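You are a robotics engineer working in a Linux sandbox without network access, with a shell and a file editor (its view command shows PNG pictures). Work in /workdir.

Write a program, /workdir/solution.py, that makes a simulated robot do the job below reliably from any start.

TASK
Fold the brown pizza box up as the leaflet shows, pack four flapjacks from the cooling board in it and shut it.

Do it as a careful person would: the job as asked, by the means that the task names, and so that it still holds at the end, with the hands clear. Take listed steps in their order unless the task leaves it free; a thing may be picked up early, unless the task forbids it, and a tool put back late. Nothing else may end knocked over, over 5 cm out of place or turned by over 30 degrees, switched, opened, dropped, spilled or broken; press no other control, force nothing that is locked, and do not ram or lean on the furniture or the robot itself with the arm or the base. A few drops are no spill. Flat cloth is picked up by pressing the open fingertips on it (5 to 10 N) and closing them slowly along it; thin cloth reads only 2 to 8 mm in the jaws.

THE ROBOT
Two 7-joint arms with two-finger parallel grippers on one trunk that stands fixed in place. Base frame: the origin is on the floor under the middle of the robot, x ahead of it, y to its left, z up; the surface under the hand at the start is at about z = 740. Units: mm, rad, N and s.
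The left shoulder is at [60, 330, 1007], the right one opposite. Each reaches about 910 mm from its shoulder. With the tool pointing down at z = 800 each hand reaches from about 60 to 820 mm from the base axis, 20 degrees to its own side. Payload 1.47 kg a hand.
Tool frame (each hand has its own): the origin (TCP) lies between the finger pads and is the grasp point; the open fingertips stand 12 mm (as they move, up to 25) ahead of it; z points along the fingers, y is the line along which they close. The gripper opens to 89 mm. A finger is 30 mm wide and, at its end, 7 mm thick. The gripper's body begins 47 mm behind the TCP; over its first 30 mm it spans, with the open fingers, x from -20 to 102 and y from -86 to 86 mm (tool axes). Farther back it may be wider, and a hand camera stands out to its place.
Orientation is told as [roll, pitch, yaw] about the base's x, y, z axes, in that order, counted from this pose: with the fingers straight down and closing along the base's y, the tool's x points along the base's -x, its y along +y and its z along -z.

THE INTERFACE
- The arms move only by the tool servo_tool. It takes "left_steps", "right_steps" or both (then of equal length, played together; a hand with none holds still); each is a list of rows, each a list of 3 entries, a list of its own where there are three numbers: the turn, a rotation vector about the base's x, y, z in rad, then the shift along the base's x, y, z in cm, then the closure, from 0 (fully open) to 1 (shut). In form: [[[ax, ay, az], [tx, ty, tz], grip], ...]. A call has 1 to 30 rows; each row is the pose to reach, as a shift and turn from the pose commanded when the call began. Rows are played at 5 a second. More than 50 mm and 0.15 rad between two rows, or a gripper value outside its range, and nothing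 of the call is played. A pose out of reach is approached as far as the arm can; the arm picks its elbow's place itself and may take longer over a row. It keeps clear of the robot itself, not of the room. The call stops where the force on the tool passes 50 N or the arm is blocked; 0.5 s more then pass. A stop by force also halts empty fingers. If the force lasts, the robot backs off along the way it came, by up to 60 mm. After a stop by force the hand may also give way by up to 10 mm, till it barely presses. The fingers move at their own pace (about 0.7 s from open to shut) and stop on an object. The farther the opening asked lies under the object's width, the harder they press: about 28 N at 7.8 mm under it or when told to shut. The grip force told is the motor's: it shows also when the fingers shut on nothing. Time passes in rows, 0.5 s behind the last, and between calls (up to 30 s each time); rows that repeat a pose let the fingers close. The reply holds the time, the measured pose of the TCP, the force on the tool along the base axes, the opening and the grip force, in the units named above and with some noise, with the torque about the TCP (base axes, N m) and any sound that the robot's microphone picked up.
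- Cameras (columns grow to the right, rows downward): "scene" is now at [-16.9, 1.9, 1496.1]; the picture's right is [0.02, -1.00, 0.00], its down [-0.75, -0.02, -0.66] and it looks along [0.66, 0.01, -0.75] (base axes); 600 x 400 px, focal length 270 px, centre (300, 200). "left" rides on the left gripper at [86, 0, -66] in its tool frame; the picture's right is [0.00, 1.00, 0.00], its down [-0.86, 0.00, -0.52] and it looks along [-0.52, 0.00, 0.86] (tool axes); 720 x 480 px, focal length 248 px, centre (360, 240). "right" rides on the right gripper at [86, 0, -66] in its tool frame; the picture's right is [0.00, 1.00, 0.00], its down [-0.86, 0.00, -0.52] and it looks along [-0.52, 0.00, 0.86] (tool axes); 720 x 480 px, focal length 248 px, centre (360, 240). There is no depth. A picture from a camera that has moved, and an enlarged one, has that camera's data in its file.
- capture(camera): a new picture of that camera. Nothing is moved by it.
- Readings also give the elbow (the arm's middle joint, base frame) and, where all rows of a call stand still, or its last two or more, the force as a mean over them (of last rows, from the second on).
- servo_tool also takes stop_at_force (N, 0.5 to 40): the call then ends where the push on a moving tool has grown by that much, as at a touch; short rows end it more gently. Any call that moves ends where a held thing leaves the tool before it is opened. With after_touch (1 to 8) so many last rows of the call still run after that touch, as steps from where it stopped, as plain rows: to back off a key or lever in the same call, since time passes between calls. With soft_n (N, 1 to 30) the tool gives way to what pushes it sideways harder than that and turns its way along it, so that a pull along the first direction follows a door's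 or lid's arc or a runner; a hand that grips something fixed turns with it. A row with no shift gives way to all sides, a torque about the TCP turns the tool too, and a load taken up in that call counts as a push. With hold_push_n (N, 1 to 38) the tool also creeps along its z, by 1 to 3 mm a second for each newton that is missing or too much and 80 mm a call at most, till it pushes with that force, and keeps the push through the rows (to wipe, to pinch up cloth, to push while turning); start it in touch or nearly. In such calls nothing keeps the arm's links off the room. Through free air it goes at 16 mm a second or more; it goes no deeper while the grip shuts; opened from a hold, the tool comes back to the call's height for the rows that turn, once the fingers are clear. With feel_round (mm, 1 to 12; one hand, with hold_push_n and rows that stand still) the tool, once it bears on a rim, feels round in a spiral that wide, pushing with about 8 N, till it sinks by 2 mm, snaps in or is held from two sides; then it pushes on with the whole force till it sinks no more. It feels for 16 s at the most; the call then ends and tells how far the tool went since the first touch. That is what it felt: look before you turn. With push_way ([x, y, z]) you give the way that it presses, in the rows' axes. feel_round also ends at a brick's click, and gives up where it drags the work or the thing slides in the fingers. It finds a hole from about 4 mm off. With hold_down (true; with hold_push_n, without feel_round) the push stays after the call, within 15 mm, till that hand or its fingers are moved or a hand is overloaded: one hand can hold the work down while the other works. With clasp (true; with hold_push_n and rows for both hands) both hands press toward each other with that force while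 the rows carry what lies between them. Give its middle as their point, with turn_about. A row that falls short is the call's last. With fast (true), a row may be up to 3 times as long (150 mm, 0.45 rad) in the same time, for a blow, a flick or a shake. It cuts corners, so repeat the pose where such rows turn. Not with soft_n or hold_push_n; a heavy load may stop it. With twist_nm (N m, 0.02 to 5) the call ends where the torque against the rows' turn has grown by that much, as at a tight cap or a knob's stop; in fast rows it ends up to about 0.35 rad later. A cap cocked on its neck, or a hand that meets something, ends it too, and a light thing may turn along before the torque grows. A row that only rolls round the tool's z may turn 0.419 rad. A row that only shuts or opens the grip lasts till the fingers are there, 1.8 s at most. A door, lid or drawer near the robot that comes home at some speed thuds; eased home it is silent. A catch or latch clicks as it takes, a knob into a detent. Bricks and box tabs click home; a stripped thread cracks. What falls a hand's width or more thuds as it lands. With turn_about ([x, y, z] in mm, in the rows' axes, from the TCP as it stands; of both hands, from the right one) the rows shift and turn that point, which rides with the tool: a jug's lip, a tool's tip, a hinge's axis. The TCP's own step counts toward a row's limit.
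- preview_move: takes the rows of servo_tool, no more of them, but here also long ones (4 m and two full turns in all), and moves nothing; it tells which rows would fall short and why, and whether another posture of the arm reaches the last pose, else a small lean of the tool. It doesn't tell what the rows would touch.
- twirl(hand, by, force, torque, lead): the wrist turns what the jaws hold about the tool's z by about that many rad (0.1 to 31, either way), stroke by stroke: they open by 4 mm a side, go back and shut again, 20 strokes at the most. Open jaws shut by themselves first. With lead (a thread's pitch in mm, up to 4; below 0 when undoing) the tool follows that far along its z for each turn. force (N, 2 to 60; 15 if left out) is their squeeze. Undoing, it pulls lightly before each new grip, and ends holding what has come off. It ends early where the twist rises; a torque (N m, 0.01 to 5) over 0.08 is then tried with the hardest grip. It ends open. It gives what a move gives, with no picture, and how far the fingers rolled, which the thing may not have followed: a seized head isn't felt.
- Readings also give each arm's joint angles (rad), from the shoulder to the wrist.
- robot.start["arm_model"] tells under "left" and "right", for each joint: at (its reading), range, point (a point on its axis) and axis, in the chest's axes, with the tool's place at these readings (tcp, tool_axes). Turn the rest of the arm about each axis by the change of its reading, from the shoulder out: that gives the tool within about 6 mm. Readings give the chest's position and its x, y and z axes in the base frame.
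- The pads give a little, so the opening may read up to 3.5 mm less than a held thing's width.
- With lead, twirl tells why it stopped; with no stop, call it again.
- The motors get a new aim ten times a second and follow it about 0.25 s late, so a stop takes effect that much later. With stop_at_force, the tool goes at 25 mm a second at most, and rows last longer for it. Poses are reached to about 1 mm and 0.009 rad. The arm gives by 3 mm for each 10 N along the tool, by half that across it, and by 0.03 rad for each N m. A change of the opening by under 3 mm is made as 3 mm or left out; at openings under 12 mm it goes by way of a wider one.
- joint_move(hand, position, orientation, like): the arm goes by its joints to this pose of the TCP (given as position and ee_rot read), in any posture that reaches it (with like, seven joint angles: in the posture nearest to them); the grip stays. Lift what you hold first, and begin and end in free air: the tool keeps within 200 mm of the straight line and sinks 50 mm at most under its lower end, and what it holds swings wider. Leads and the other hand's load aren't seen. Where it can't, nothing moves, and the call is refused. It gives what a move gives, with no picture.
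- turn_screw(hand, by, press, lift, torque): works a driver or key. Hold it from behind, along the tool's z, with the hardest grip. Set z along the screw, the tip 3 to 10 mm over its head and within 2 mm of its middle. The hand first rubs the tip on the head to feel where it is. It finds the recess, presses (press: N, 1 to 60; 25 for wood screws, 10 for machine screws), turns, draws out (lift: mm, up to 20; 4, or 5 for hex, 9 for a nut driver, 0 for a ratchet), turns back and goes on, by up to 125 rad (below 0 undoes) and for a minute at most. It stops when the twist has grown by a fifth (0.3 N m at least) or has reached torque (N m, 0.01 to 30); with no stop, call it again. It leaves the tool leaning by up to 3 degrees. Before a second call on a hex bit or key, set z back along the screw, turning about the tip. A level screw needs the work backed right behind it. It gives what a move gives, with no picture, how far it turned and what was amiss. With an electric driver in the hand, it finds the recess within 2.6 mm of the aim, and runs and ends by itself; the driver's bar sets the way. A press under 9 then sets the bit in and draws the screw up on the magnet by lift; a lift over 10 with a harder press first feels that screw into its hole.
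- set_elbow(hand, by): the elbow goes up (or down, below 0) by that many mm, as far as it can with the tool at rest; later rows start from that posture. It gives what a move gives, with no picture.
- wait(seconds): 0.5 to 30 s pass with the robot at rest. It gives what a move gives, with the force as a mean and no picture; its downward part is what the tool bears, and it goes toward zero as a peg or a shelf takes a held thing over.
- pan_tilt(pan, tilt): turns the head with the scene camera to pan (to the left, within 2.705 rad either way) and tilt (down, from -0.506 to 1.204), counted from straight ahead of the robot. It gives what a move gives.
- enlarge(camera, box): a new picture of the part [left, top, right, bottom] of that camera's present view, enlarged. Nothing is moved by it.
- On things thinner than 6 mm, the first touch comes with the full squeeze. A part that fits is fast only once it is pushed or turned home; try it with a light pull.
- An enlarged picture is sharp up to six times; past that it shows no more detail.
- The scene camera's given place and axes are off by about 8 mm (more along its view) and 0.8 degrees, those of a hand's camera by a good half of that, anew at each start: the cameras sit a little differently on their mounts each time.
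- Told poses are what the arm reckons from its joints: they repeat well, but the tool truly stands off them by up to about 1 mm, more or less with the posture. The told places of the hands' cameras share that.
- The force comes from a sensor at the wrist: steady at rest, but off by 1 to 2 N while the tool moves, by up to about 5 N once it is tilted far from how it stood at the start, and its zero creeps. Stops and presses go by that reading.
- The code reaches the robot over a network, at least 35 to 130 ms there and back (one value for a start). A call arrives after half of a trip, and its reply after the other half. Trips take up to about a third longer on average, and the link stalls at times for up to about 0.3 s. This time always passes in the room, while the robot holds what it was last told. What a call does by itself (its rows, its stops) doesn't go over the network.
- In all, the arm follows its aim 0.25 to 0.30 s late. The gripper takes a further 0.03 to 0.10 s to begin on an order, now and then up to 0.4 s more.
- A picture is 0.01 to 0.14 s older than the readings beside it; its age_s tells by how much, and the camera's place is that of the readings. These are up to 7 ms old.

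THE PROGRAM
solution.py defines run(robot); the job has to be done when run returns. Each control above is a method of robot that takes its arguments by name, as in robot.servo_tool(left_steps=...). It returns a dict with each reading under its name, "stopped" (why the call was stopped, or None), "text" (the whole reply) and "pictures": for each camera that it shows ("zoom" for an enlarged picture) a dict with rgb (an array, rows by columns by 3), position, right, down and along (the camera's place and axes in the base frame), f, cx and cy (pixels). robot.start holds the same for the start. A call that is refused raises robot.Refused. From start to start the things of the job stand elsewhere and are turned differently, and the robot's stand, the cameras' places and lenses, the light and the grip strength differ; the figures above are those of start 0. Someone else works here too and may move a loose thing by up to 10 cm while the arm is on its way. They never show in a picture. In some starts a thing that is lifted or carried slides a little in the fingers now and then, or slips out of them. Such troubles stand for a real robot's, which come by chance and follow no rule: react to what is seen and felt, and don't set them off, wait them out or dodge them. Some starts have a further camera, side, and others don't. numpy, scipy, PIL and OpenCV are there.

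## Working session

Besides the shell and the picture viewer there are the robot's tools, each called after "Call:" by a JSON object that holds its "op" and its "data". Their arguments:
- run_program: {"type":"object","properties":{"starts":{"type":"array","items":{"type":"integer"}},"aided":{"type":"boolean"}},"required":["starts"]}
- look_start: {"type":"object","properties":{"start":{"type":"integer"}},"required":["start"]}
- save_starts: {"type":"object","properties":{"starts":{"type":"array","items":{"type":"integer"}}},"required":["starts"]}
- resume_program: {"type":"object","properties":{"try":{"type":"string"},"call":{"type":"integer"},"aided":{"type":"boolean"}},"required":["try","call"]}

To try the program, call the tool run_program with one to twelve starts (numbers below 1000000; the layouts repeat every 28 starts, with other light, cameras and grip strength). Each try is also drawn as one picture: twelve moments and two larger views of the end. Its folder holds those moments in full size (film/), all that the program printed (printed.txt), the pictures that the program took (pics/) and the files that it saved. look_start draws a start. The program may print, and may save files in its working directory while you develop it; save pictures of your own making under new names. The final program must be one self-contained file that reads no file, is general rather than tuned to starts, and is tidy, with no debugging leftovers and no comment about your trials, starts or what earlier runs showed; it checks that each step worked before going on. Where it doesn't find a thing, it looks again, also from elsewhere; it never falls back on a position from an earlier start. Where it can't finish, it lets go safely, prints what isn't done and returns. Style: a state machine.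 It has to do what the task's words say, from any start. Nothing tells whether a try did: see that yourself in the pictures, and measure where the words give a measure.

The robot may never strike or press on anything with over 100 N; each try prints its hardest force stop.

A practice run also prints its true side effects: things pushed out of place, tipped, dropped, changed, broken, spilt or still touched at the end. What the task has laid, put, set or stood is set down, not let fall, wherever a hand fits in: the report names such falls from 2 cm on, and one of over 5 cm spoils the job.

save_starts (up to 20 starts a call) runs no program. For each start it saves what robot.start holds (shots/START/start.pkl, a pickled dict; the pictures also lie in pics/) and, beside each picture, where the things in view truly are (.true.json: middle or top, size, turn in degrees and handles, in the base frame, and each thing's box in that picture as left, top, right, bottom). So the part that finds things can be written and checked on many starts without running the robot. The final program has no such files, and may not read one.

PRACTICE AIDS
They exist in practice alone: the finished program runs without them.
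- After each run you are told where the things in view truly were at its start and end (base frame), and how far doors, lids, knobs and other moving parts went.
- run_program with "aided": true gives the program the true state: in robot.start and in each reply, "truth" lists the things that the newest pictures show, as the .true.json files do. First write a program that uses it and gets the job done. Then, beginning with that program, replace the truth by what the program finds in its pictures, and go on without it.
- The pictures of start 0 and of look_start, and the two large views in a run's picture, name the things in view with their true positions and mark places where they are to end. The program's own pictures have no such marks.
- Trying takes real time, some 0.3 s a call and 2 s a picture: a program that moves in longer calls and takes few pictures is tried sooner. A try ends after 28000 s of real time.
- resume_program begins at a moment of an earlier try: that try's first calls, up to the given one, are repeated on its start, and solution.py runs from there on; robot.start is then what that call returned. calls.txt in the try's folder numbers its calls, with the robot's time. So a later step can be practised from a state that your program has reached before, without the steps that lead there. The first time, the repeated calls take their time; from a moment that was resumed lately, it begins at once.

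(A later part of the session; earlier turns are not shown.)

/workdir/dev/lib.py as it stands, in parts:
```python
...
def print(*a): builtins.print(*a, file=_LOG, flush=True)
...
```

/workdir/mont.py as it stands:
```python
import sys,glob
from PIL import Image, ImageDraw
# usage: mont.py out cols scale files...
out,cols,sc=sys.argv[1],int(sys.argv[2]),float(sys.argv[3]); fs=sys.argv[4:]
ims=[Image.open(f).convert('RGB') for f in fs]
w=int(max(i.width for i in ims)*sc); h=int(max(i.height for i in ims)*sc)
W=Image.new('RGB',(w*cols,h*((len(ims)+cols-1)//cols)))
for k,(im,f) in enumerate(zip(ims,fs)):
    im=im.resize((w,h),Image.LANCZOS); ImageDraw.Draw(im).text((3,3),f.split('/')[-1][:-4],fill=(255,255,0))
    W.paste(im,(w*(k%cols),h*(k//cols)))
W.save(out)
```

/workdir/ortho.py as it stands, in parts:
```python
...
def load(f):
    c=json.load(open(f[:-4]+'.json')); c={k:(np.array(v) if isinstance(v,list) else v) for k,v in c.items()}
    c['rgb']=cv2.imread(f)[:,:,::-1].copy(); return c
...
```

```bash
cd /workdir; cat dev/steps.py; echo ------; cat dev/e13.py; echo -----; cat dev/e14.py; tail -12 runs/041_start6/calls.txt
```

```text
def rad(d): return math.radians(d)
def look(b, k=75, tag=''):
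    t = b.parts['box']; c = b.scene
    u = proj(c, V(*t['centre']) + V(0, 0, 20))
    r = b.r.enlarge(camera='scene', box=[float(x) for x in (u[0] - k, u[1] - k / 1.5, u[0] + k, u[1] + k / 1.5)]); b.note(r); t = b.parts['box']
    print('   ', tag, ', '.join(f"{x['name'][16:]}={x['now']:.0f}" for x in r['truth'] if 'now' in x), '|', t['centre'], t['yaw'], t['tilt'])
    b.B, b.RB = boxframe(b)
def peek(b, cam, tag=''):
    r = b.r.capture(camera=cam); b.note(r); t = b.parts['box']
    print('   ', tag, ', '.join(f"{x['name'][16:]}={x['now']:.0f}" for x in r['truth'] if 'now' in x), '|', t['centre'], t['yaw'], t['tilt'])
    b.B, b.RB = boxframe(b)
def begin(robot):
    b = Bot(robot); b.scene = b.cap('scene'); b.B, b.RB = boxframe(b); return b
def tip(p, R, w=0): return p - R @ V(0, 0, reach(w))
def sh(b, t, h):
    o = 'left' if h == 'right' else 'right'
    p, R = b.meas(h); q = b.RB.T @ (p + R @ V(0, 0, reach(b.last[h + '_width'])) - b.B(0, 0, 0))
    print(t, 't=%.0f' % b.last['time_s'], 'tip', q, 'w', b.last[h + '_width'], 'F', b.RB.T @ b.F(h), 'other', b.RB.T @ b.F(o))
def press(b, h, x, y, R, w, n, z=3):
    B = b.B
    b.go(**{h: [(tip(B(x, y, 70), R, w), R, gw(w)), (tip(B(x, y, z + 8), R, w), R, gw(w))]})
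    b.go(**{h: [(None,)] * 8}, hold_push_n=n, hold_down=True, push_way=[0, 0, -1])
    F = b.F(h) * V(1, 1, 0)
    b.go(**{h: [(b.cmd[h][0] + F * 0.3,)] * 3}, hold_push_n=n, hold_down=True, push_way=[0, 0, -1]); sh(b, 'hold', h)
def up(b, h, dz=70):
    b.go(**{h: [(b.meas(h)[0] + V(0, 0, dz),)]})
def side(b, s):
    B, RB = b.B, b.RB
    R = RB @ tool(90, 90 - 90 * s, 4); W = 70
    sd = s * np.sign((RB.T @ R)[0, 1])
    f = lambda x, z: fing(B(s * x, 35, z), R, W, sd)
    b.go(right=[(f(137, 70), R, gw(W)), (f(137, 7), R, gw(W))])
    b.go(right=[(f(136, -5),)], v=2, stop_at_force=3)
    z0 = b.meas('right')[0][2] - f(0, 0)[2]; print('z0', z0)
    b.go(right=[(f(132, z0 - 1),), (f(118, z0 - 1),)], v=2); sh(b, 'preload', 'right')
    P = []
    for th, pre in ((5, 12), (10, 12), (15, 12), (20, 12), (25, 12), (30, 11), (40, 9), (50, 7), (60, 5)):
        t = rad(th)
        P.append((f(81.5 + (48.5 - pre) * math.cos(t) - 1.5 * math.sin(t), z0 - 1 + (48.5 - pre + 4) * math.sin(t) + 1 * min(1, th / 10)),))
    b.go(right=P[:5], v=2); sh(b, 'lift25', 'right')
    b.go(right=P[5:], v=3); sh(b, 'lift60', 'right'); peek(b, 'right')
    P = [(f(83, z0 + 36),)]
    for th in (105, 120, 134):
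        t = rad(th)
        P.append((f(81.5 + 36 * math.cos(t) + 1.5 * math.sin(t), z0 + 1.5 + 36 * math.sin(t) - 1.5 * math.cos(t)),))
    b.go(right=P + [P[-1]] * 18, v=5); sh(b, 'over', 'right'); peek(b, 'right')
    b.go(right=[(f(75, 60),), (f(90, 75),)], v=10); peek(b, 'right')
def ear(b, h, s, e, end=140):
    B, RB = b.B, b.RB
    R = RB @ tool(90)
    def f(a, r=40, z=9):
        t = rad(a); d = V(-math.sin(t), math.cos(t)); n = V(math.cos(t), math.sin(t))
        half = 13.5 * abs(n[0]) + 15 * abs(n[1]) + 1.5
        q = V(83.5, 73) + d * r + n * half
        return tip(B(s * q[0], e * q[1], z), R)
    b.go(**{h: [(f(-30, z=75), R, 1), (f(-30), R, 1)]})
    b.go(**{h: [(f(a),) for a in range(-15, 91, 15)]}, v=8); sh(b, 'ear90', h); peek(b, h)
    b.go(**{h: [(f(a),) for a in np.linspace(100, end, 4)] + [(f(end),)] * 15}, v=8); sh(b, 'ear', h); peek(b, h)
    b.go(**{h: [(f(end - 15) + V(0, 0, 5),), (f(end - 15, z=75),)]}, v=25); peek(b, h)
def lift(b, h, f, n, L, z0, force, angles, v=3):
    """f(u,z): TCP for pad edge at distance u from crease; n outward unit vector (world). returns u of the edge"""
    u = L - 8
    b.go(**{h: [(f(L + 4, z0 - 0.7),), (f(u, z0 - 0.7),)] + [(None,)]}, v=3)
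    for k in range(3):
        F = b.F(h) @ n
        if F > force - 1.5: break
        u -= min(6, (force - F) / 1.1)
        b.go(**{h: [(f(u, z0 - 0.7),)] * 2}, v=3)
    sh(b, 'preload u=%.1f' % u, h)
    return u
def side2(b, s, force, stages):
    B, RB = b.B, b.RB
    R = RB @ tool(90, 90 - 90 * s, 3); W = 70
    sd = s * np.sign((RB.T @ R)[0, 1]); n = RB @ V(s, 0, 0)
    f = lambda u, z: fing(B(s * (81.5 + u), 35, z), R, W, sd)
    b.go(right=[(f(56, 70), R, gw(W)), (f(56, 7), R, gw(W))])
    b.go(right=[(f(56, -5),)], v=2, stop_at_force=3)
    z0 = b.meas('right')[0][2] - f(0, 0)[2]; print('z0', z0)
    for top in stages:
        u = lift(b, 'right', f, n, 48.5, z0, force, None)
        P = [(f(u * math.cos(rad(t)), z0 + u * math.sin(rad(t))),) for t in np.arange(8, top + 1, 8)]
        b.go(right=P + [P[-1]], v=6); sh(b, 'lift%d' % top, 'right'); peek(b, 'right')
        b.go(right=[(f(56, z0 + u * math.sin(rad(top))),), (f(56, z0 + 1),)], v=10); peek(b, 'right')
def release(b, h, dz=40):
    w = b.last[h + '_width']
    b.go(**{h: [(b.meas(h)[0] + V(0, 0, dz), None, gw(w + 6) if w > 5 else 1)]}, v=15)
def edgelift(b, h, f, n, L, force=12, top=50, z0=None):
    """f(u,z): TCP for the pad's lower edge at u from the crease. Returns (z0, shift of the edge from nominal)."""
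    b.go(**{h: [(f(L + 8, 70), f.R, 0), (f(L + 8, 6), f.R, 0)]})
    b.go(**{h: [(f(L + 8, -5),)]}, v=2, stop_at_force=3)
    z0 = b.meas(h)[0][2] - f(0, 0)[2]; print('z0', z0)
    F0 = b.F(h)
    u = L - 8
    b.go(**{h: [(f(L + 4, z0 - 0.5),), (f(u, z0 - 0.5),), (f(u, z0 + 3),), (None,)]}, v=4)
    for k in range(3):
        F = (b.F(h) - F0) @ n; sh(b, 'preload u=%.1f' % u, h)
        if F > force - 1.5: break
        u -= min(6, (force - F) / 1.1)
        b.go(**{h: [(f(u, z0 + 3),)] * 2}, v=3)
    pre = L - u
    P = []
    for t in np.arange(10, top + 1, 10):
        k = np.interp(t, [30, 60], [1, 0.6]); t = rad(t)
        P.append((f((L - pre * k) * math.cos(t), z0 + (L - pre * k) * math.sin(t)),))
    b.go(**{h: P + [P[-1]]}, v=5); sh(b, 'lifted', h)
    return z0
def side(b, s):
    B, RB = b.B, b.RB
    R = RB @ tool(90, 90 - 90 * s, 3); W = 88.8
    sd = s * np.sign((RB.T @ R)[0, 1]); n = RB @ V(s, 0, 0)
    f = lambda u, z: fing(B(s * (81.5 + u), 35, z), R, W, sd); f.R = R
    z0 = edgelift(b, 'right', f, n, 48.5)
    peek(b, 'right'); B, RB = b.B, b.RB
    P = [(f(14, z0 + 35),), (f(1.5, z0 + 36),)]
    for th in (105, 120, 134):
        t = rad(th)
        P.append((f(36 * math.cos(t) + 1.5 * math.sin(t), z0 + 1.5 + 36 * math.sin(t) - 1.5 * math.cos(t)),))
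    b.go(right=P + [P[-1]] * 18, v=6); sh(b, 'over', 'right'); peek(b, 'right')
    b.go(right=[(f(-5, 60),), (f(10, 75),)], v=15); peek(b, 'right')
def edgelift(b, h, f, n, L, force=12):
    """f(u,z): TCP for the pad's lower edge at u from the crease."""
    b.go(**{h: [(f(L + 8, 70), f.R, 0), (f(L + 8, 6), f.R, 0)]})
    b.go(**{h: [(f(L + 8, -5),)]}, v=2, stop_at_force=3)
    z0 = b.meas(h)[0][2] - f(0, 0)[2]; print('z0', z0)
    F0 = b.F(h)
    u = L - 10
    b.go(**{h: [(f(L + 4, z0 - 0.5),), (f(u, z0 - 0.5),), (f(u, z0 + 3),), (None,)]}, v=4)
    F = (b.F(h) - F0) @ n; sh(b, 'preload u=%.1f' % u, h)
    u -= np.clip((force - F) / 1.1, -2, 6)
    pre = L - u
    P = [(f(u, z0 + 3),)] + [(f(u * math.cos(rad(t)), z0 + u * math.sin(rad(t))),) for t in (10, 20, 30, 38)]
    b.go(**{h: P + [P[-1]] * 4}, v=5); sh(b, 'cracked', h)
    b.go(**{h: [(f(L + 6, z0 + 20),), (f(L + 6, z0 + 1.5),)]}, v=12); peek(b, h)
    P = [(f(L - pre + 4, z0 + 2),)] + [(f(L * math.cos(rad(t)) - pre + 4, z0 + 2 + L * (math.sin(rad(t)) - 0.17)),) for t in (20, 30, 40, 50)]
    b.go(**{h: P + [P[-1]]}, v=6); sh(b, 'lifted', h)
    return z0
def side(b, s):
    B, RB = b.B, b.RB
    R = RB @ tool(90, 90 - 90 * s, 3); W = 88.8
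    sd = s * np.sign((RB.T @ R)[0, 1]); n = RB @ V(s, 0, 0)
    f = lambda u, z: fing(B(s * (81.5 + u), 35, z), R, W, sd); f.R = R
    z0 = edgelift(b, 'right', f, n, 48.5)
    peek(b, 'right'); B, RB = b.B, b.RB
    P = [(f(14, z0 + 33),), (f(1.5, z0 + 35),)]
    for th in (105, 120, 138):
        t = rad(th)
        P.append((f(36 * math.cos(t) + 1.5 * math.sin(t), z0 + 1.5 + 36 * math.sin(t) - 1.5 * math.cos(t)),))
    b.go(right=P + [P[-1]] * 18, v=6); sh(b, 'over', 'right'); peek(b, 'right')
    b.go(right=[(f(-5, 60),), (f(10, 75),)], v=15); peek(b, 'right')
def ear(b, h, s, e, end=140):
    B, RB = b.B, b.RB
    R = RB @ tool(90)
    def f(a, r=40, z=9, gap=0):
        t = rad(a); d = V(-math.sin(t), math.cos(t)); n = V(math.cos(t), math.sin(t))
        half = 13.5 * abs(n[0]) + 15 * abs(n[1]) + 1.5 + gap
        q = V(83.5, 73) + d * r + n * half
        return tip(B(s * q[0], e * q[1], z), R)
    b.go(**{h: [(f(-45, z=75), R, 1), (f(-45), R, 1)]})
    b.go(**{h: [(f(a),) for a in np.linspace(-15, end, 11)] + [(f(end),)] * 15}, v=14)
    b.go(**{h: [(f(a),) for a in (end - 20, end - 40, 80, 60)] + [(f(60, z=85),)]}, v=25); peek(b, h)
def press(b, h, x, y, R, w, n, z=3, bias=(0, 0)):
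    B = b.B
    b.go(**{h: [(tip(B(x, y, 70), R, w), R, gw(w)), (tip(B(x, y, z + 7), R, w), R, gw(w))]})
    kw = dict(hold_push_n=n, hold_down=True, push_way=[0, 0, -1])
    b.go(**{h: [(None,)] * 6}, **kw)
    F = b.F(h) * V(1, 1, 0) + b.RB @ V(*bias, 0)
    b.go(**{h: [(b.cmd[h][0] + F * 0.8,)] * 4}, **kw); sh(b, 'hold', h)
def edgelift(b, h, f, n, L, force=12, crack=38, top=50):
    """f(u,z): TCP for the pad's lower edge at u from the crease. Returns z0 and the shift of the crease."""
    at = lambda: ((b.meas(h)[0] - f(0, 0)) @ n, (b.meas(h)[0] - f(0, 0))[2])
    b.go(**{h: [(f(L + 8, 70), f.R, 0), (f(L + 8, 6), f.R, 0)]})
    b.go(**{h: [(f(L + 8, -5),)]}, v=2, stop_at_force=3)
    z0 = at()[1]
    F0 = b.F(h)
    u = L - force * 0.8
    b.go(**{h: [(f(L + 4, z0 - 0.5),), (f(u, z0 - 0.5),), (f(u, z0 + 3),), (None,)]}, v=4)
    F = (b.F(h) - F0) @ n; sh(b, 'preload u=%.1f at %s' % (u, np.round(at(), 1)), h)
    u -= np.clip((force - F) / 1.1, -2, 6)
    pre = L - u
    P = [(f(u, z0 + 3),)] + [(f(u * math.cos(rad(t)), z0 + u * math.sin(rad(t))),) for t in np.linspace(10, crack, 4)]
    b.go(**{h: P + [P[-1]] * 4}, v=5); sh(b, 'cracked', h)
    ue, ze = at(); d = ue - math.sqrt(L * L - ze * ze) - 1.5 * ze / L + 3; print('shift', d)
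    b.go(**{h: [(f(L + d + 6, z0 + 20),), (f(L + d + 6, z0 + 1.5),)]}, v=12); peek(b, h)
    P = [(f(L + d - 7, z0 + 2),)] + [(f(L * math.cos(rad(t)) + d - 8, z0 + 2 + L * (math.sin(rad(t)) - 0.17)),) for t in np.linspace(20, top, 4)]
    b.go(**{h: P + [P[-1]]}, v=6); sh(b, 'lifted', h)
    return z0
def press(b, h, x, y, R, w, n, z=3, bias=(0, 0)):
    B = b.B
    low = 15 * math.hypot(R[0, 2], R[1, 2])
    b.go(**{h: [(tip(B(x, y, 70), R, w), R, gw(w)), (tip(B(x, y, z + low + 3), R, w), R, gw(w))]})
    kw = dict(hold_push_n=n, hold_down=True, push_way=[0, 0, -1])
    for k in range(3):
        b.go(**{h: [(None,)] * 6}, **kw)
        if b.F(h)[2] > 0.7 * n: break
    F = b.F(h) * V(1, 1, 0) + b.RB @ V(*bias, 0)
    b.go(**{h: [(b.cmd[h][0] + F * 0.6,)] * 4}, **kw); sh(b, 'hold', h)
def side(b, s, peak=150):
    B, RB = b.B, b.RB
    R = RB @ tool(90, 90 - 90 * s, 3); W = 88.8
    sd = s * np.sign((RB.T @ R)[0, 1]); n = RB @ V(s, 0, 0)
    f = lambda u, z: fing(B(s * (81.5 + u), 35, z), R, W, sd); f.R = R
    z0 = edgelift(b, 'right', f, n, 48.5)
    peek(b, 'right'); B, RB = b.B, b.RB
    def arc(th, r=39):
        t = rad(th); return f(r * math.cos(t) + 1.5 * math.sin(t), z0 + 1.5 + r * math.sin(t) - 1.5 * math.cos(t))
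    P = [(f(14, z0 + 33),), (f(1.5, z0 + 37),)] + [(arc(t),) for t in (105, 120, 135, peak)]
    b.go(right=P + [P[-1]], v=6); sh(b, 'over', 'right'); peek(b, 'right')
    off = arc(peak - 3) - b.meas('right')[0]
    b.go(right=[(arc(peak) + off,)] * 26, v=6); sh(b, 'over', 'right'); peek(b, 'right')
    b.go(right=[(arc(120, 45),), (f(-5, 60),), (f(10, 75),)], v=15); peek(b, 'right')
def front_crease(b):
    B, RB = b.B, b.RB
    h = 'left'
    R = RB @ tool(180, -90, 3); W = 88.8
    sd = -np.sign((RB.T @ R)[1, 1]); n = RB @ V(0, -1, 0)
    f = lambda u, z: fing(B(0, -128 - u, z), R, W, sd); f.R = R
    z0 = edgelift(b, h, f, n, 49.5, force=12, crack=40, top=55)
    P = [(f(14, z0 + 35),), (f(1.5, z0 + 37),)]
    for th in (105, 120, 135):
        t = rad(th)
        P.append((f(36 * math.cos(t) + 1.5 * math.sin(t), z0 + 4 + 36 * math.sin(t) - 1.5 * math.cos(t)),))
    b.go(left=P + [P[-1]] * 10, v=6); sh(b, 'over', h)
    b.go(left=[(f(0, z0 + 42),), (f(30, z0 + 35),), (f(30, z0 + 1),)], v=12); peek(b, h)
    return z0
def front_up(b, z0):
    B, RB = b.B, b.RB; h = 'left'
    sd = -np.sign(tool(180, -90, 3)[1, 1])
    def g(A, lam, w):
        R = RB @ tool(180, -90, lam); return fing(B(0, A[0], z0 + A[1]), R, w, sd), R, gw(w)
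    arc = [g((-76.5 - 45 * math.cos(rad(t)), 2 + 45 * math.sin(rad(t))), 3, 88.8) for t in (0, 10, 20, 30, 40)]
    b.go(left=[g((-134, 1), 3, 88.8)] + arc, v=6); peek(b, h); B, RB = b.B, b.RB
    b.go(left=[g((-110, 33), 12, 88.8), g((-100, 34), 25, 88.8), g((-90, 35), 40, 88.8), g((-84, 35), 50, 88.8), (None,)], v=12); sh(b, '80', h); look(b)
def sync(b, h):
    p, R = b.meas(h); d = p - b.cmd[h][0]
    if np.linalg.norm(d) > 2: print('sync', h, d)
    b.cmd[h][0] = p
def release(b, h, dz=40):
    w = b.last[h + '_width']
    b.go(**{h: [(b.meas(h)[0] + V(0, 0, dz), None, gw(w + 6) if w > 5 else 1), (None,)]}, v=15); sync(b, h)
def front_lift(b, s=1, force=7, top=32):
    B, RB = b.B, b.RB; h = 'left'; W = 88.8
    R1 = tool(-90, 90 - 90 * s, 3); sd = s * np.sign(R1[0, 1]); n = RB @ V(s, 0, 0)
    def f(u, z, th=0):
        Q = rx(-th); O = V(0, -76.5, 1.5)
        p = O + Q @ (V(s * u, -172, z) - O)
        return fing(B(*p), RB @ Q @ R1, W, sd), RB @ Q @ R1, 0
    b.go(left=[f(86, 60), f(86, 6)])
    b.go(left=[f(86, -5)], v=2, stop_at_force=3)
    z0 = (b.meas(h)[0] - f(86, 0)[0])[2]; F0 = b.F(h)
    u = 77.5 - force * 0.8
    b.go(left=[f(81, z0 - 0.5), f(u, z0 - 0.5), f(u, z0 + 2), (None,)], v=4)
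    F = (b.F(h) - F0) @ n; sh(b, 'preload u=%.1f' % u, h)
    u -= np.clip((force - F) / 1.1, -2, 6)
    b.go(left=[f(u, z0 + 2)] + [f(u, z0, t) for t in np.linspace(4, top / 2, 4)], v=8); sh(b, 'half', h); peek(b, h)
    b.go(left=[f(u, z0, t) for t in np.linspace(top / 2 + 4, top, 4)] + [(None,)] * 4, v=8); sh(b, 'top', h); peek(b, h)
    b.go(left=[f(u, z0, top * 0.7), f(88, z0, top * 0.7), f(88, z0 + 50, top * 0.7)], v=12); peek(b, h)
    return z0
def front_roll(b, z0):
    B, RB = b.B, b.RB; h = 'left'
    sd = np.sign(tool(180, -90, 3)[1, 1])
    off = np.zeros(3)
    def g(P, lam, w):
        R = RB @ tool(180, -90, lam); return fing(B(0, P[0], z0 + P[1]), R, w, sd) + off, R, gw(w)
    def arc(t, r=78):
        t = rad(t); return V(-76.5 - r * math.cos(t) - 8 * math.sin(t), 1.5 + r * math.sin(t) - 8 * math.cos(t))
    b.go(left=[g((-215, 90), 10, 0), g((-200, 14), 45, 0), g((-160, 13), 45, 0)]); look(b)
    b.go(left=[g(arc(t), 45, 0) for t in np.linspace(25, 90, 7)], v=12); sh(b, 'up', h); look(b)
    def top(t, r=27):
        t = rad(t); return V(-76.5 + r * math.sin(t) - 7 * math.cos(t), 49.6 + r * math.cos(t) + 7 * math.sin(t))
    for ts in ((15, 30), (45, 60), (75, 90)):
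        b.go(left=[g(top(t), 45, 0) for t in ts] + [(None,)], v=5); sh(b, 'top%d' % ts[-1], h); look(b)
def front_lift(b, force=4.5, top=44):
    B, RB = b.B, b.RB; h = 'left'; W = 88.8; L = 101
    R = RB @ tool(180, -90, 3)
    sd = -np.sign((RB.T @ R)[1, 1]); n = RB @ V(0, -1, 0)
    f = lambda u, z: (fing(B(0, -76.5 - u, z), R, W, sd), R, 0)
    b.go(left=[f(L + 8, 60), f(L + 8, 6)])
    b.go(left=[f(L + 8, -5)], v=2, stop_at_force=3)
    z0 = (b.meas(h)[0] - f(0, 0)[0])[2]; F0 = b.F(h)
    u = L - force * 0.9
    b.go(left=[f(L + 4, z0), f(u, z0), f(u, z0 + 2.5), (None,)], v=4)
    F = (b.F(h) - F0) @ n; sh(b, 'preload u=%.1f F=%.1f' % (u, F), h)
    u -= np.clip((force - F) / 1.1, -3, 3)
    arc = lambda t: f((u - min(1.5, t / 12)) * math.cos(rad(t)) + 1.5 * math.sin(rad(t)), z0 + 1 + u * math.sin(rad(t)))
    b.go(left=[arc(t) for t in np.linspace(4, top / 2, 5)] + [(None,)], v=8); sh(b, 'half', h); peek(b, h)
    b.go(left=[arc(t) for t in np.linspace(top / 2 + 4, top, 4)] + [(None,)] * 4, v=8); sh(b, 'top', h); peek(b, h)
    b.go(left=[f(L + 5, 55), f(L + 12, 80)], v=12); peek(b, h)
    return z0
def fine(b, cam, keys):
    r = b.r.capture(camera=cam); b.note(r)
    print('      ', {x['name'][16:]: x['now'] for x in r['truth'] if 'now' in x and x['name'][16:] in keys}, b.parts['box']['centre'], b.parts['box']['yaw'])
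def front_lift(b, force=5, top=48):
    B, RB = b.B, b.RB; h = 'left'; W = 88.8; L = 101
    K = ('front wall', 'wall top', 'inner wall')
    sd = -np.sign(tool(180, -90, 3)[1, 1]); n = RB @ V(0, -1, 0)
    def f(u, z, lam=3):
        R = RB @ tool(180, -90, lam); return fing(B(0, -76.5 - u, z), R, W, sd), R, 0
    b.go(left=[f(L + 8, 60), f(L + 8, 6)])
    b.go(left=[f(L + 8, -5)], v=2, stop_at_force=3)
    z0 = (b.meas(h)[0] - f(0, 0)[0])[2]; F0 = b.F(h)
    u = L - force * 0.8
    b.go(left=[f(L + 4, z0), f(u, z0), f(u, z0 + 2.5), (None,)], v=4)
    F = (b.F(h) - F0) @ n; sh(b, 'preload u=%.1f F=%.1f' % (u, F), h)
    u -= np.clip((force - F) / 1.1, -3, 3)
    arc = lambda t, lam=3, d=0: f((u - d - min(1.5, t / 12)) * math.cos(rad(t)) + 1.5 * math.sin(rad(t)), z0 + 1 + u * math.sin(rad(t)), lam)
    b.go(left=[arc(t) for t in (4, 8, 12, 15)] + [(None,)] * 3, v=8); sh(b, 'first', h); fine(b, h, K)
    b.go(left=[arc(t) for t in (11, 7, 4)] + [arc(3, d=-2), arc(2, d=-4), f(L + 3, z0 + 4), f(L + 3, z0 + 1), (None,)], v=8); sh(b, 'set', h); fine(b, h, K)
    b.go(left=[f(u, z0 + 1), (None,)], v=4); sh(b, 'pre2', h); fine(b, h, K)
    b.go(left=[arc(t, 3 + t, t / 10) for t in np.linspace(4, top / 2, 5)] + [(None,)], v=12); sh(b, 'half', h); fine(b, h, K)
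    b.go(left=[arc(t, 3 + top / 2, t / 10) for t in np.linspace(top / 2 + 4, top, 4)] + [(None,)] * 4, v=8); sh(b, 'top', h); fine(b, h, K)
    b.go(left=[f(L + 5, 55, 20), f(L + 12, 80, 20)], v=12); fine(b, h, K)
    return z0
def front_lift(b, force=5, top=70):
    B, RB = b.B, b.RB; h = 'left'; W = 88.8; L = 101
    K = ('front wall', 'wall top', 'inner wall')
    sd = -np.sign(tool(180, -90, 3)[1, 1]); n = RB @ V(0, -1, 0)
    def f(u, z, lam=3):
        R = RB @ tool(180, -90, lam); return fing(B(0, -76.5 - u, z), R, W, sd), R, 0
    b.go(left=[f(L + 8, 60), f(L + 8, 6)])
    b.go(left=[f(L + 8, -5)], v=2, stop_at_force=3)
    z0 = (b.meas(h)[0] - f(0, 0)[0])[2]; F0 = b.F(h)
    u = L - force * 0.8
    b.go(left=[f(L + 4, z0), f(u, z0), f(u, z0 + 2.5), (None,)], v=4)
    F = (b.F(h) - F0) @ n; sh(b, 'preload u=%.1f F=%.1f' % (u, F), h)
    u -= np.clip((force - F) / 1.1, -3, 3)
    arc = lambda t, lam=3, d=0: f((u - d - min(1.5, t / 12)) * math.cos(rad(t)) + 1.5 * math.sin(rad(t)), z0 + 1 + u * math.sin(rad(t)), lam)
    b.go(left=[arc(t) for t in (4, 8, 12, 15, 15, 11, 7, 4)] + [arc(3, d=-2), arc(2, d=-4), f(L + 3, z0 + 4), f(L + 3, z0 + 1), f(u, z0 + 1)], v=8); sh(b, 'set', h); fine(b, h, K)
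    b.go(left=[arc(t, 3 + min(t, 27), t / 6) for t in np.linspace(4, top, 14)] + [(None,)] * 6, v=14); sh(b, 'top', h); fine(b, h, K)
    b.go(left=[f(85, 75, 30), f(L + 12, 70, 30)], v=20); fine(b, h, K)
    return z0
def front_roll(b, z0):
    B, RB = b.B, b.RB; h = 'left'
    sd = np.sign(tool(180, -90, 3)[1, 1])
    off = np.zeros(3)
    def g(P, lam, w):
        R = RB @ tool(180, -90, lam); return fing(B(0, P[0], z0 + P[1]), R, w, sd) + off, R, gw(w)
    def arc(t, r=85):
        t = rad(t); return V(-76.5 - r * math.cos(t) - 7 * math.sin(t), 1.5 + r * math.sin(t) - 7 * math.cos(t))
    b.go(left=[g((-185, 110), 30, 0), g((-195, 60), 45, 0), g((-185, 22), 50, 0), g(arc(20), 50, 0)]); look(b)
    b.go(left=[g(arc(t, np.interp(t, [50, 80], [85, 78])), 50, 0) for t in np.linspace(30, 90, 7)], v=14); sh(b, 'up', h); look(b)
    def roll(al):
        t = rad(al); d = V(math.cos(t), math.sin(t)); n = V(-d[1], d[0])
        if al >= 0: P = V(-76.5, 49.6) + 30 * d + 1.5 * n
        else: P = V(-69.6, 49.6) + np.interp(al, [-60, 0], [36, 23]) * d + 1.5 * n
        A = V(np.interp(al, [-40, 0], [-78.5, -82]), np.interp(al, [-70, 20], [14, 35])); e = P - A
        lam = min(50, math.degrees(math.atan2(e[1], e[0]))); w = np.linalg.norm(e)
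        return g(P + n * max(0, 7 * math.sin(rad(al - lam))), lam, w)
    for als in ((90, 75, 60, 45), (30, 15, 0), (-10, -20), (-30, -40), (-50, -60), (-70, -80)):
        b.go(left=[roll(a) for a in als] + [(None,)], v=6, w=0.08); sh(b, als[-1], h); look(b)
        if b.F(h)[2] > 30: return
        off[:] = roll(als[-1])[0] - b.meas(h)[0]; off *= 0.7; print('off', RB.T @ off)
    b.go(left=[g((-73, 14), 0, 0)] * 6, v=5); sh(b, 'shut', h); print(b.extra()); look(b)
    off *= 0
    b.go(left=[g((-73, 6), 0, 0)] * 3, v=2); sh(b, 'down', h); print(b.extra()); look(b)
    b.go(left=[(None, None, gw(30))] * 3 + [g((-58, 10), 0, 30), g((-58, 90), 0, 30)], v=25); sh(b, 'off', h); look(b)
def lift2(b, h, f, n, L, force, first, top, K=()):
    """f(u, z, lean): pose of the pad's lower edge at u from the crease."""
    b.go(**{h: [f(L + 8, 65), f(L + 8, 6)]})
    b.go(**{h: [f(L + 8, -5)]}, v=2, stop_at_force=3)
    z0 = (b.meas(h)[0] - f(0, 0)[0])[2]; F0 = b.F(h)
    u = L - force * 0.8
    b.go(**{h: [f(L + 4, z0), f(u, z0), f(u, z0 + 2), (None,)]}, v=4)
    F = (b.F(h) - F0) @ n; sh(b, 'preload u=%.1f F=%.1f' % (u, F), h)
    u -= np.clip((force - F) / 1.1, -3, 4)
    arc = lambda t, lam=3, d=0: f((u - d) * math.cos(rad(t)) + 1.5 * math.sin(rad(t)), z0 + 1 + u * math.sin(rad(t)), lam)
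    b.go(**{h: [arc(t * first) for t in (0.1, 0.4, 0.7, 1, 1, 1)]}, v=8); sh(b, 'first', h); fine(b, h, K)
    b.go(**{h: [arc(t * first) for t in (0.7, 0.45)] + [f(u + 2, z0 + 5), f((u + L) / 2 + 2, z0 + 4), f(L + 3, z0 + 4), f(L + 3, z0 + 1), f(u + 2, z0 + 1)]}, v=8); sh(b, 'set', h); fine(b, h, K)
    b.go(**{h: [arc(t, 3 + min(t, 20), -2) for t in np.linspace(5, top, 10)] + [(None,)]}, v=14); sh(b, 'top', h); fine(b, h, K)
    return z0
def side(b, s, peak=170):
    B, RB = b.B, b.RB; W = 88.8
    sd = s * np.sign(tool(90, 90 - 90 * s, 3)[0, 1]); n = RB @ V(s, 0, 0)
    def f(u, z, lam=3):
        R = RB @ tool(90, 90 - 90 * s, lam); return fing(B(s * (81.5 + u), 35, z), R, W, sd), R, 0
    nm = 'right ' if s > 0 else 'left '; K = (nm + 'side', nm + 'front ear', nm + 'back ear')
    z0 = lift2(b, 'right', f, n, 48.5, 8, 14, 50, K)
    peek(b, 'right'); B, RB = b.B, b.RB
    def arc(th, r=39):
        t = rad(th); return f(r * math.cos(t) + 1.5 * math.sin(t), z0 + 1.5 + r * math.sin(t) - 1.5 * math.cos(t))
    P = [f(14, z0 + 33, 10), f(1.5, z0 + 37)] + [arc(t) for t in (105, 120, 135, 150)]
    b.go(right=P + [P[-1]], v=8); sh(b, 'over', 'right'); fine(b, 'right', K)
    for t in (160, peak):
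        b.go(right=[arc(t)] * 3, v=6); sh(b, 'over%d' % t, 'right'); fine(b, 'right', K)
    b.go(right=[(None,)] * 20); fine(b, 'right', K)
    b.go(right=[arc(145), arc(120, 42), arc(95, 45), arc(80, 45), f(10, 75)], v=15); fine(b, 'right', K)
def lift2(b, h, f, n, L, force, first, top, K=()):
    """f(u, z, lean): pose of the pad's lower edge at u from the crease."""
    b.go(**{h: [f(L + 8, 65), f(L + 8, 6)]})
    b.go(**{h: [f(L + 8, -5)]}, v=2, stop_at_force=3)
    z0 = (b.meas(h)[0] - f(0, 0)[0])[2]; F0 = b.F(h)
    u = L - force * 0.8
    b.go(**{h: [f(L + 4, z0 - 0.5), f(u, z0 - 0.5), f(u, z0 + 2), (None,)]}, v=4)
    F = (b.F(h) - F0) @ n; sh(b, 'preload u=%.1f F=%.1f' % (u, F), h)
    u -= np.clip((force - F) / 1.1, -3, 5)
    arc = lambda t, r, lam=3: f(r * math.cos(rad(t)), z0 + r * math.sin(rad(t)), lam)
    b.go(**{h: [f(u, z0 + 2)] + [arc(t * first, u) for t in (0.25, 0.5, 0.75, 1, 1, 1, 1)]}, v=6); sh(b, 'first', h); fine(b, h, K)
    b.go(**{h: [f(L + 2, z0 + 22), f(L + 5, z0 + 15), f(L + 5, z0 + 2), (None,)]}, v=10); sh(b, 'set', h); fine(b, h, K)
    b.go(**{h: [f(L - 6, z0 + 2, 8)] + [arc(t, L - 8, 15) for t in np.linspace(15, top, 6)] + [(None,)]}, v=14); sh(b, 'top', h); fine(b, h, K)
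    return z0
def side(b, s, peak=170):
    B, RB = b.B, b.RB; W = 88.8
    sd = s * np.sign(tool(90, 90 - 90 * s, 3)[0, 1]); n = RB @ V(s, 0, 0)
    def f(u, z, lam=3):
        R = RB @ tool(90, 90 - 90 * s, lam); return fing(B(s * (81.5 + u), 35, z), R, W, sd), R, 0
    nm = 'right ' if s > 0 else 'left '; K = (nm + 'side', nm + 'front ear', nm + 'back ear')
    z0 = lift2(b, 'right', f, n, 48.5, 12, 38, 50, K)
    peek(b, 'right'); B, RB = b.B, b.RB
    def arc(th, r=39):
        t = rad(th); return f(r * math.cos(t) + 1.5 * math.sin(t), z0 + 1.5 + r * math.sin(t) - 1.5 * math.cos(t))
    P = [f(14, z0 + 33, 10), f(1.5, z0 + 37)] + [arc(t) for t in (105, 120, 135, 150)]
    b.go(right=P + [P[-1]], v=8); sh(b, 'over', 'right'); fine(b, 'right', K)
    for t in (160, peak):
        b.go(right=[arc(t)] * 3, v=6); sh(b, 'over%d' % t, 'right'); fine(b, 'right', K)
    b.go(right=[(None,)] * 20); fine(b, 'right', K)
    b.go(right=[arc(145), arc(120, 42), arc(95, 45), arc(80, 45), f(10, 75)], v=15); fine(b, 'right', K)
def side(b, s, peak=160):
    B, RB = b.B, b.RB; W = 88.8
    sd = s * np.sign(tool(90, 90 - 90 * s, 3)[0, 1]); n = RB @ V(s, 0, 0)
    def f(u, z, lam=3):
        R = RB @ tool(90, 90 - 90 * s, lam); return fing(B(s * (81.5 + u), 35, z), R, W, sd), R, 0
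    nm = 'right ' if s > 0 else 'left '; K = (nm + 'side', nm + 'front ear')
    z0 = lift2(b, 'right', f, n, 48.5, 12, 42, 55, K)
    peek(b, 'right'); B, RB = b.B, b.RB
    def arc(th, r=39):
        t = rad(th); return f(r * math.cos(t) + 1.5 * math.sin(t), z0 + 1.5 + r * math.sin(t) - 1.5 * math.cos(t))
    b.go(right=[f(14, z0 + 33, 10), f(1.5, z0 + 37)] + [arc(t) for t in (105, 120, 135, 150, peak)] + [(None,)] * 35, v=8); sh(b, 'over', 'right'); fine(b, 'right', K)
    b.go(right=[arc(145), arc(120, 42), arc(95, 45), arc(80, 45), f(10, 75)], v=15); fine(b, 'right', K)
def ear(b, h, s, e, end=150):
    B, RB = b.B, b.RB
    R = RB @ tool(90 * e)
    def f(a, r=40, z=9, gap=0):
        t = rad(a); d = V(-math.sin(t), math.cos(t)); n = V(math.cos(t), math.sin(t))
        half = 13.5 * abs(n[0]) + 15 * abs(n[1]) + 1.5 + gap
        q = V(82, 73) + d * r + n * half
        return tip(B(s * q[0], e * q[1], z), R)
    b.go(**{h: [(f(-55, z=75), R, 1), (f(-55), R, 1)]})
    b.go(**{h: [(f(a),) for a in np.linspace(-30, end, 11)] + [(f(end),)] * 15}, v=16)
    b.go(**{h: [(f(a),) for a in (end - 20, end - 40, 80, 60)] + [(f(60, z=85),)]}, v=25); peek(b, h)
def tray(b):
    jm(b, 'left', b.B(0, -180, 220), b.RB @ tool(-90, -90, 20))
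    jm(b, 'right', b.B(60, 60, 200), b.RB @ tool(90))
    Rl = b.RB @ tool(-90, -90, 20)
    press(b, 'left', -15, -50, Rl, 50, 37, bias=(4, 0)); peek(b, 'right')
    side(b, 1)
    release(b, 'left')
    press(b, 'left', 15, -50, Rl, 50, 37, bias=(-4, 0)); peek(b, 'right')
    side(b, -1)
    ear(b, 'right', -1, 1); ear(b, 'right', 1, 1)
    release(b, 'left', 60)
    b.go(left=[(b.B(60, -130, 130), b.RB @ tool(-90))])
    press(b, 'right', 0, 30, b.RB @ tool(90, 90, 30), 50, 30); peek(b, 'left')
    ear(b, 'left', 1, -1); ear(b, 'left', -1, -1)
    b.go(left=[(b.B(0, -140, 130), b.RB @ tool(180))], w=0.14); peek(b, 'left')
    z0 = front_lift(b)
    front_roll(b, z0)
------
def run(robot):
    b = begin(robot)
    tray(b)
-----
def run(robot):
    b = begin(robot)
    b.cmd['left'][2] = 1
    release(b, 'right', 70); look(b)
    R = b.RB @ tool(90, 0, 40)
    b.go(right=[(tip(b.B(70, 20, 100), R), R, 1), (tip(b.B(70, -73, 85), R), R, 1), (tip(b.B(66, -73, 63), R), R, 1)]); look(b)
    for n in (8, 16, 24, 32):
        b.go(right=[(None,)] * 6, hold_push_n=n, hold_down=True, push_way=[0, 0, -1]); sh(b, n, 'right'); print(b.extra()); look(b)
    b.go(left=[(None, None, gw(14))] * 3); sh(b, 'loose', 'right'); print(b.extra()); look(b)
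    b.go(left=[(None, None, gw(30))] * 3); sh(b, 'open', 'right'); print(b.extra()); look(b)
    release(b, 'right', 50); look(b)
    release(b, 'left', 70); look(b)
103 182.7 s servo_tool
104 182.8 s enlarge
105 184.6 s servo_tool
106 184.8 s enlarge
107 186.2 s servo_tool
108 186.3 s enlarge
109 187.8 s servo_tool
110 187.9 s enlarge
111 189.6 s servo_tool
112 189.7 s enlarge
113 191.7 s servo_tool
114 191.8 s enlarge
```

```bash
cd /workdir; cat runs/041_start6/printed.txt | tail -30; ls runs/041_start6 runs/041_start6/pics | tail -30; cat summ.py
```

```text
film
film.png
log.txt
pics
printed.txt
solution.py

runs/041_start6/pics:
117_scene.json
117_scene.png
119_zoom.json
119_zoom.png
121_zoom.json
121_zoom.png
123_zoom.json
123_zoom.png
125_zoom.json
125_zoom.png
128_zoom.json
128_zoom.png
130_zoom.json
130_zoom.png
132_zoom.json
132_zoom.png
134_zoom.json
134_zoom.png
136_zoom.json
136_zoom.png
138_zoom.json
138_zoom.png
import json,glob,pickle,numpy as np
for s in range(28):
    th={}
    fl=[]
    for f in glob.glob(f'shots/{s}/pics/*.true.json'):
        for t in json.load(open(f))['things']:
            if t['name']=='flapjack':
                if t['centre'] not in [x['centre'] for x in fl]: fl.append(t)
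            else: th[t['name']]=t
    d=pickle.load(open(f'shots/{s}/start.pkl','rb'))
    names=[n for n in th if not n.startswith('brown pizza box')]
    b=th.get('brown pizza box')
    l=th.get('brown pizza box lid')
    print(s,b['centre'],b['size'],b['yaw'],'lid',l and l['centre'],names,len(fl),[(f['centre'],f['yaw']) for f in fl],fl[0]['size'], d['chest position'])
```

View /workdir/pics/leaf.png

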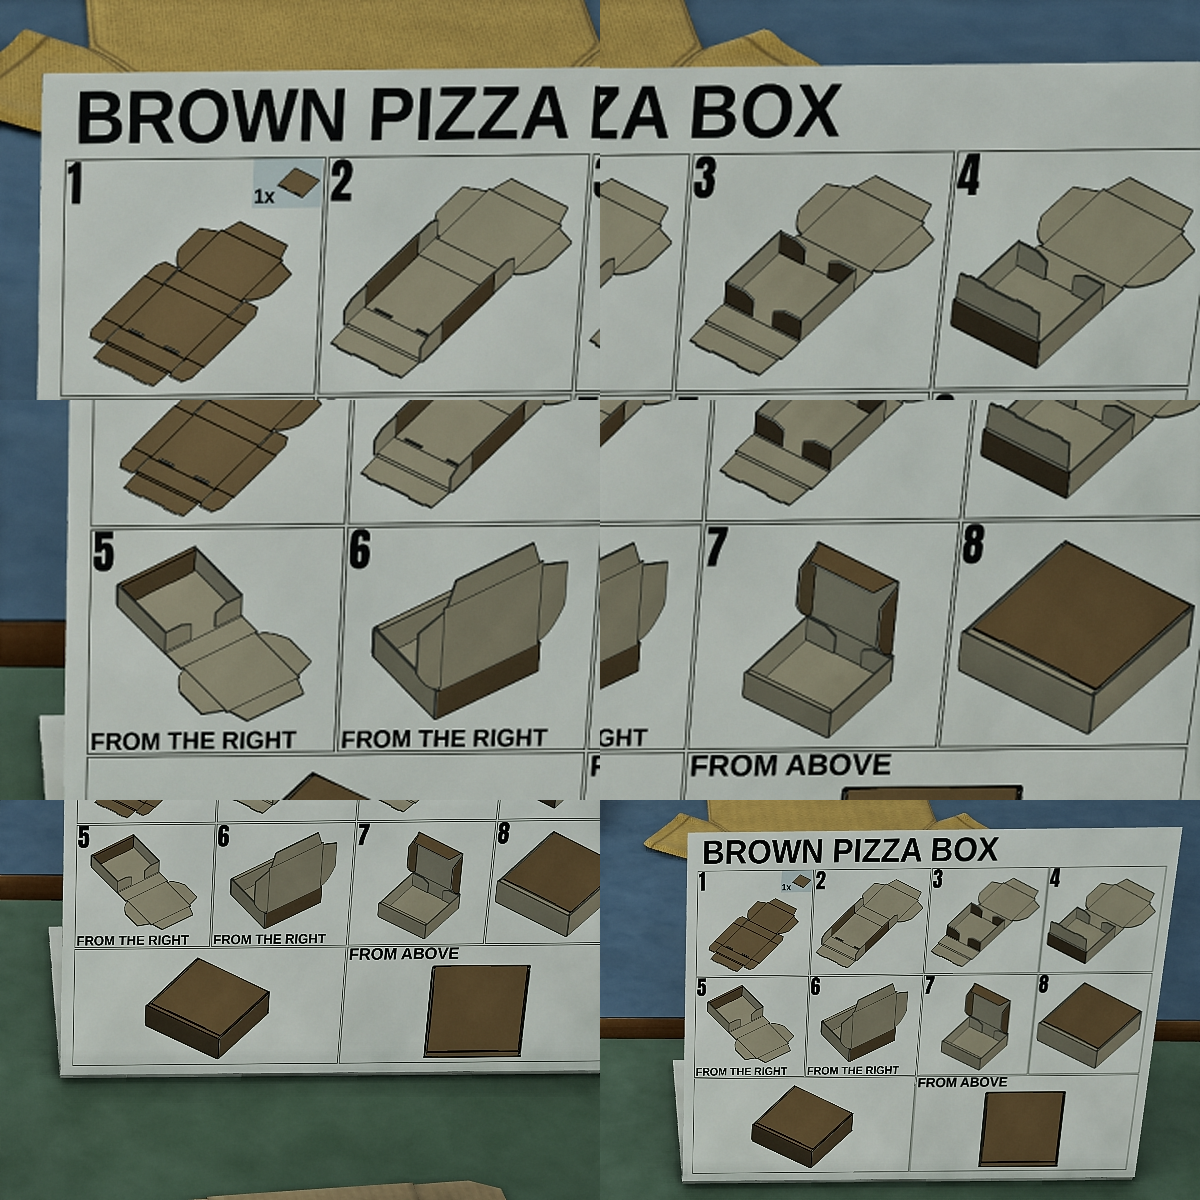

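```bash
cd /workdir; cat > lay.py <<'E'
import json,glob,pickle,numpy as np
L={}
for s in range(28):
    th={}; fl=[]
    for f in glob.glob(f'shots/{s}/pics/*.true.json'):
        for t in json.load(open(f))['things']:
            if t['name']=='flapjack':
                if t['centre'] not in [x['centre'] for x in fl]: fl.append(t)
            else: th[t['name']]=t
    L[s]=(th,fl)
if __name__=='__main__':
  for s in L:
    th,fl=L[s]
    print(s,' '.join(f"{n[:8]}:{np.round(t['centre'][:2]).astype(int).tolist()}@{t['yaw']:.0f}" for n,t in th.items() if not n.startswith('brown pizza box ')),len(fl))
  print({n:t['size'] for n,t in L[6][0].items() if not n.startswith('brown pizza box ')})
E
python3 lay.py; python3 mont.py pics/m.png 4 0.66 $(for s in 0 1 4 5 6 7 8 10 11 12 13 16; do ls shots/$s/pics/*scene.png; done)
```

```text
0 brown pi:[599, -243]@6 4
1 brown pi:[607, -231]@143 4
2 brown pi:[482, -66]@-179 4
3 brown pi:[539, -63]@169 4
4 brown pi:[646, -124]@140 4
5 brown pi:[623, -276]@158 cooling :[733, 172]@-32 4
6 brown pi:[524, -147]@-168 4
7 brown pi:[474, -252]@-137 cooling :[649, 120]@153 4
8 brown pi:[567, -76]@142 cooling :[614, 220]@-132 4
9 brown pi:[573, 17]@-173 4
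10 brown pi:[537, -81]@156 cooling :[551, 291]@-44 4
11 brown pi:[484, -180]@-138 4
12 brown pi:[549, -170]@101 cooling :[568, 268]@178 4
13 brown pi:[634, -69]@115 cooling :[552, 284]@-21 4
14 brown pi:[593, -144]@-169 cooling :[522, 226]@-31 4
15 brown pi:[583, -182]@177 cooling :[639, 174]@120 4
16 brown pi:[630, -126]@159 4
17 brown pi:[653, -151]@6 4
18 brown pi:[620, 19]@176 cooling :[696, 330]@-120 4
19 brown pi:[648, -78]@-168 cooling :[685, 194]@-94 4
20 brown pi:[647, -210]@131 4
21 brown pi:[637, -43]@139 4
22 brown pi:[529, -339]@158 cooling :[609, 116]@-115 4
23 brown pi:[522, -46]@158 cooling :[570, 226]@99 4
24 brown pi:[541, -69]@168 4
25 brown pi:[577, -100]@159 cooling :[607, 282]@81 4
26 brown pi:[531, -179]@-139 cooling :[486, 197]@41 4
27 brown pi:[561, -110]@154 cooling :[477, 307]@-18 4
{'brown pizza box': [163.0, 153.0, 3.0]}
```

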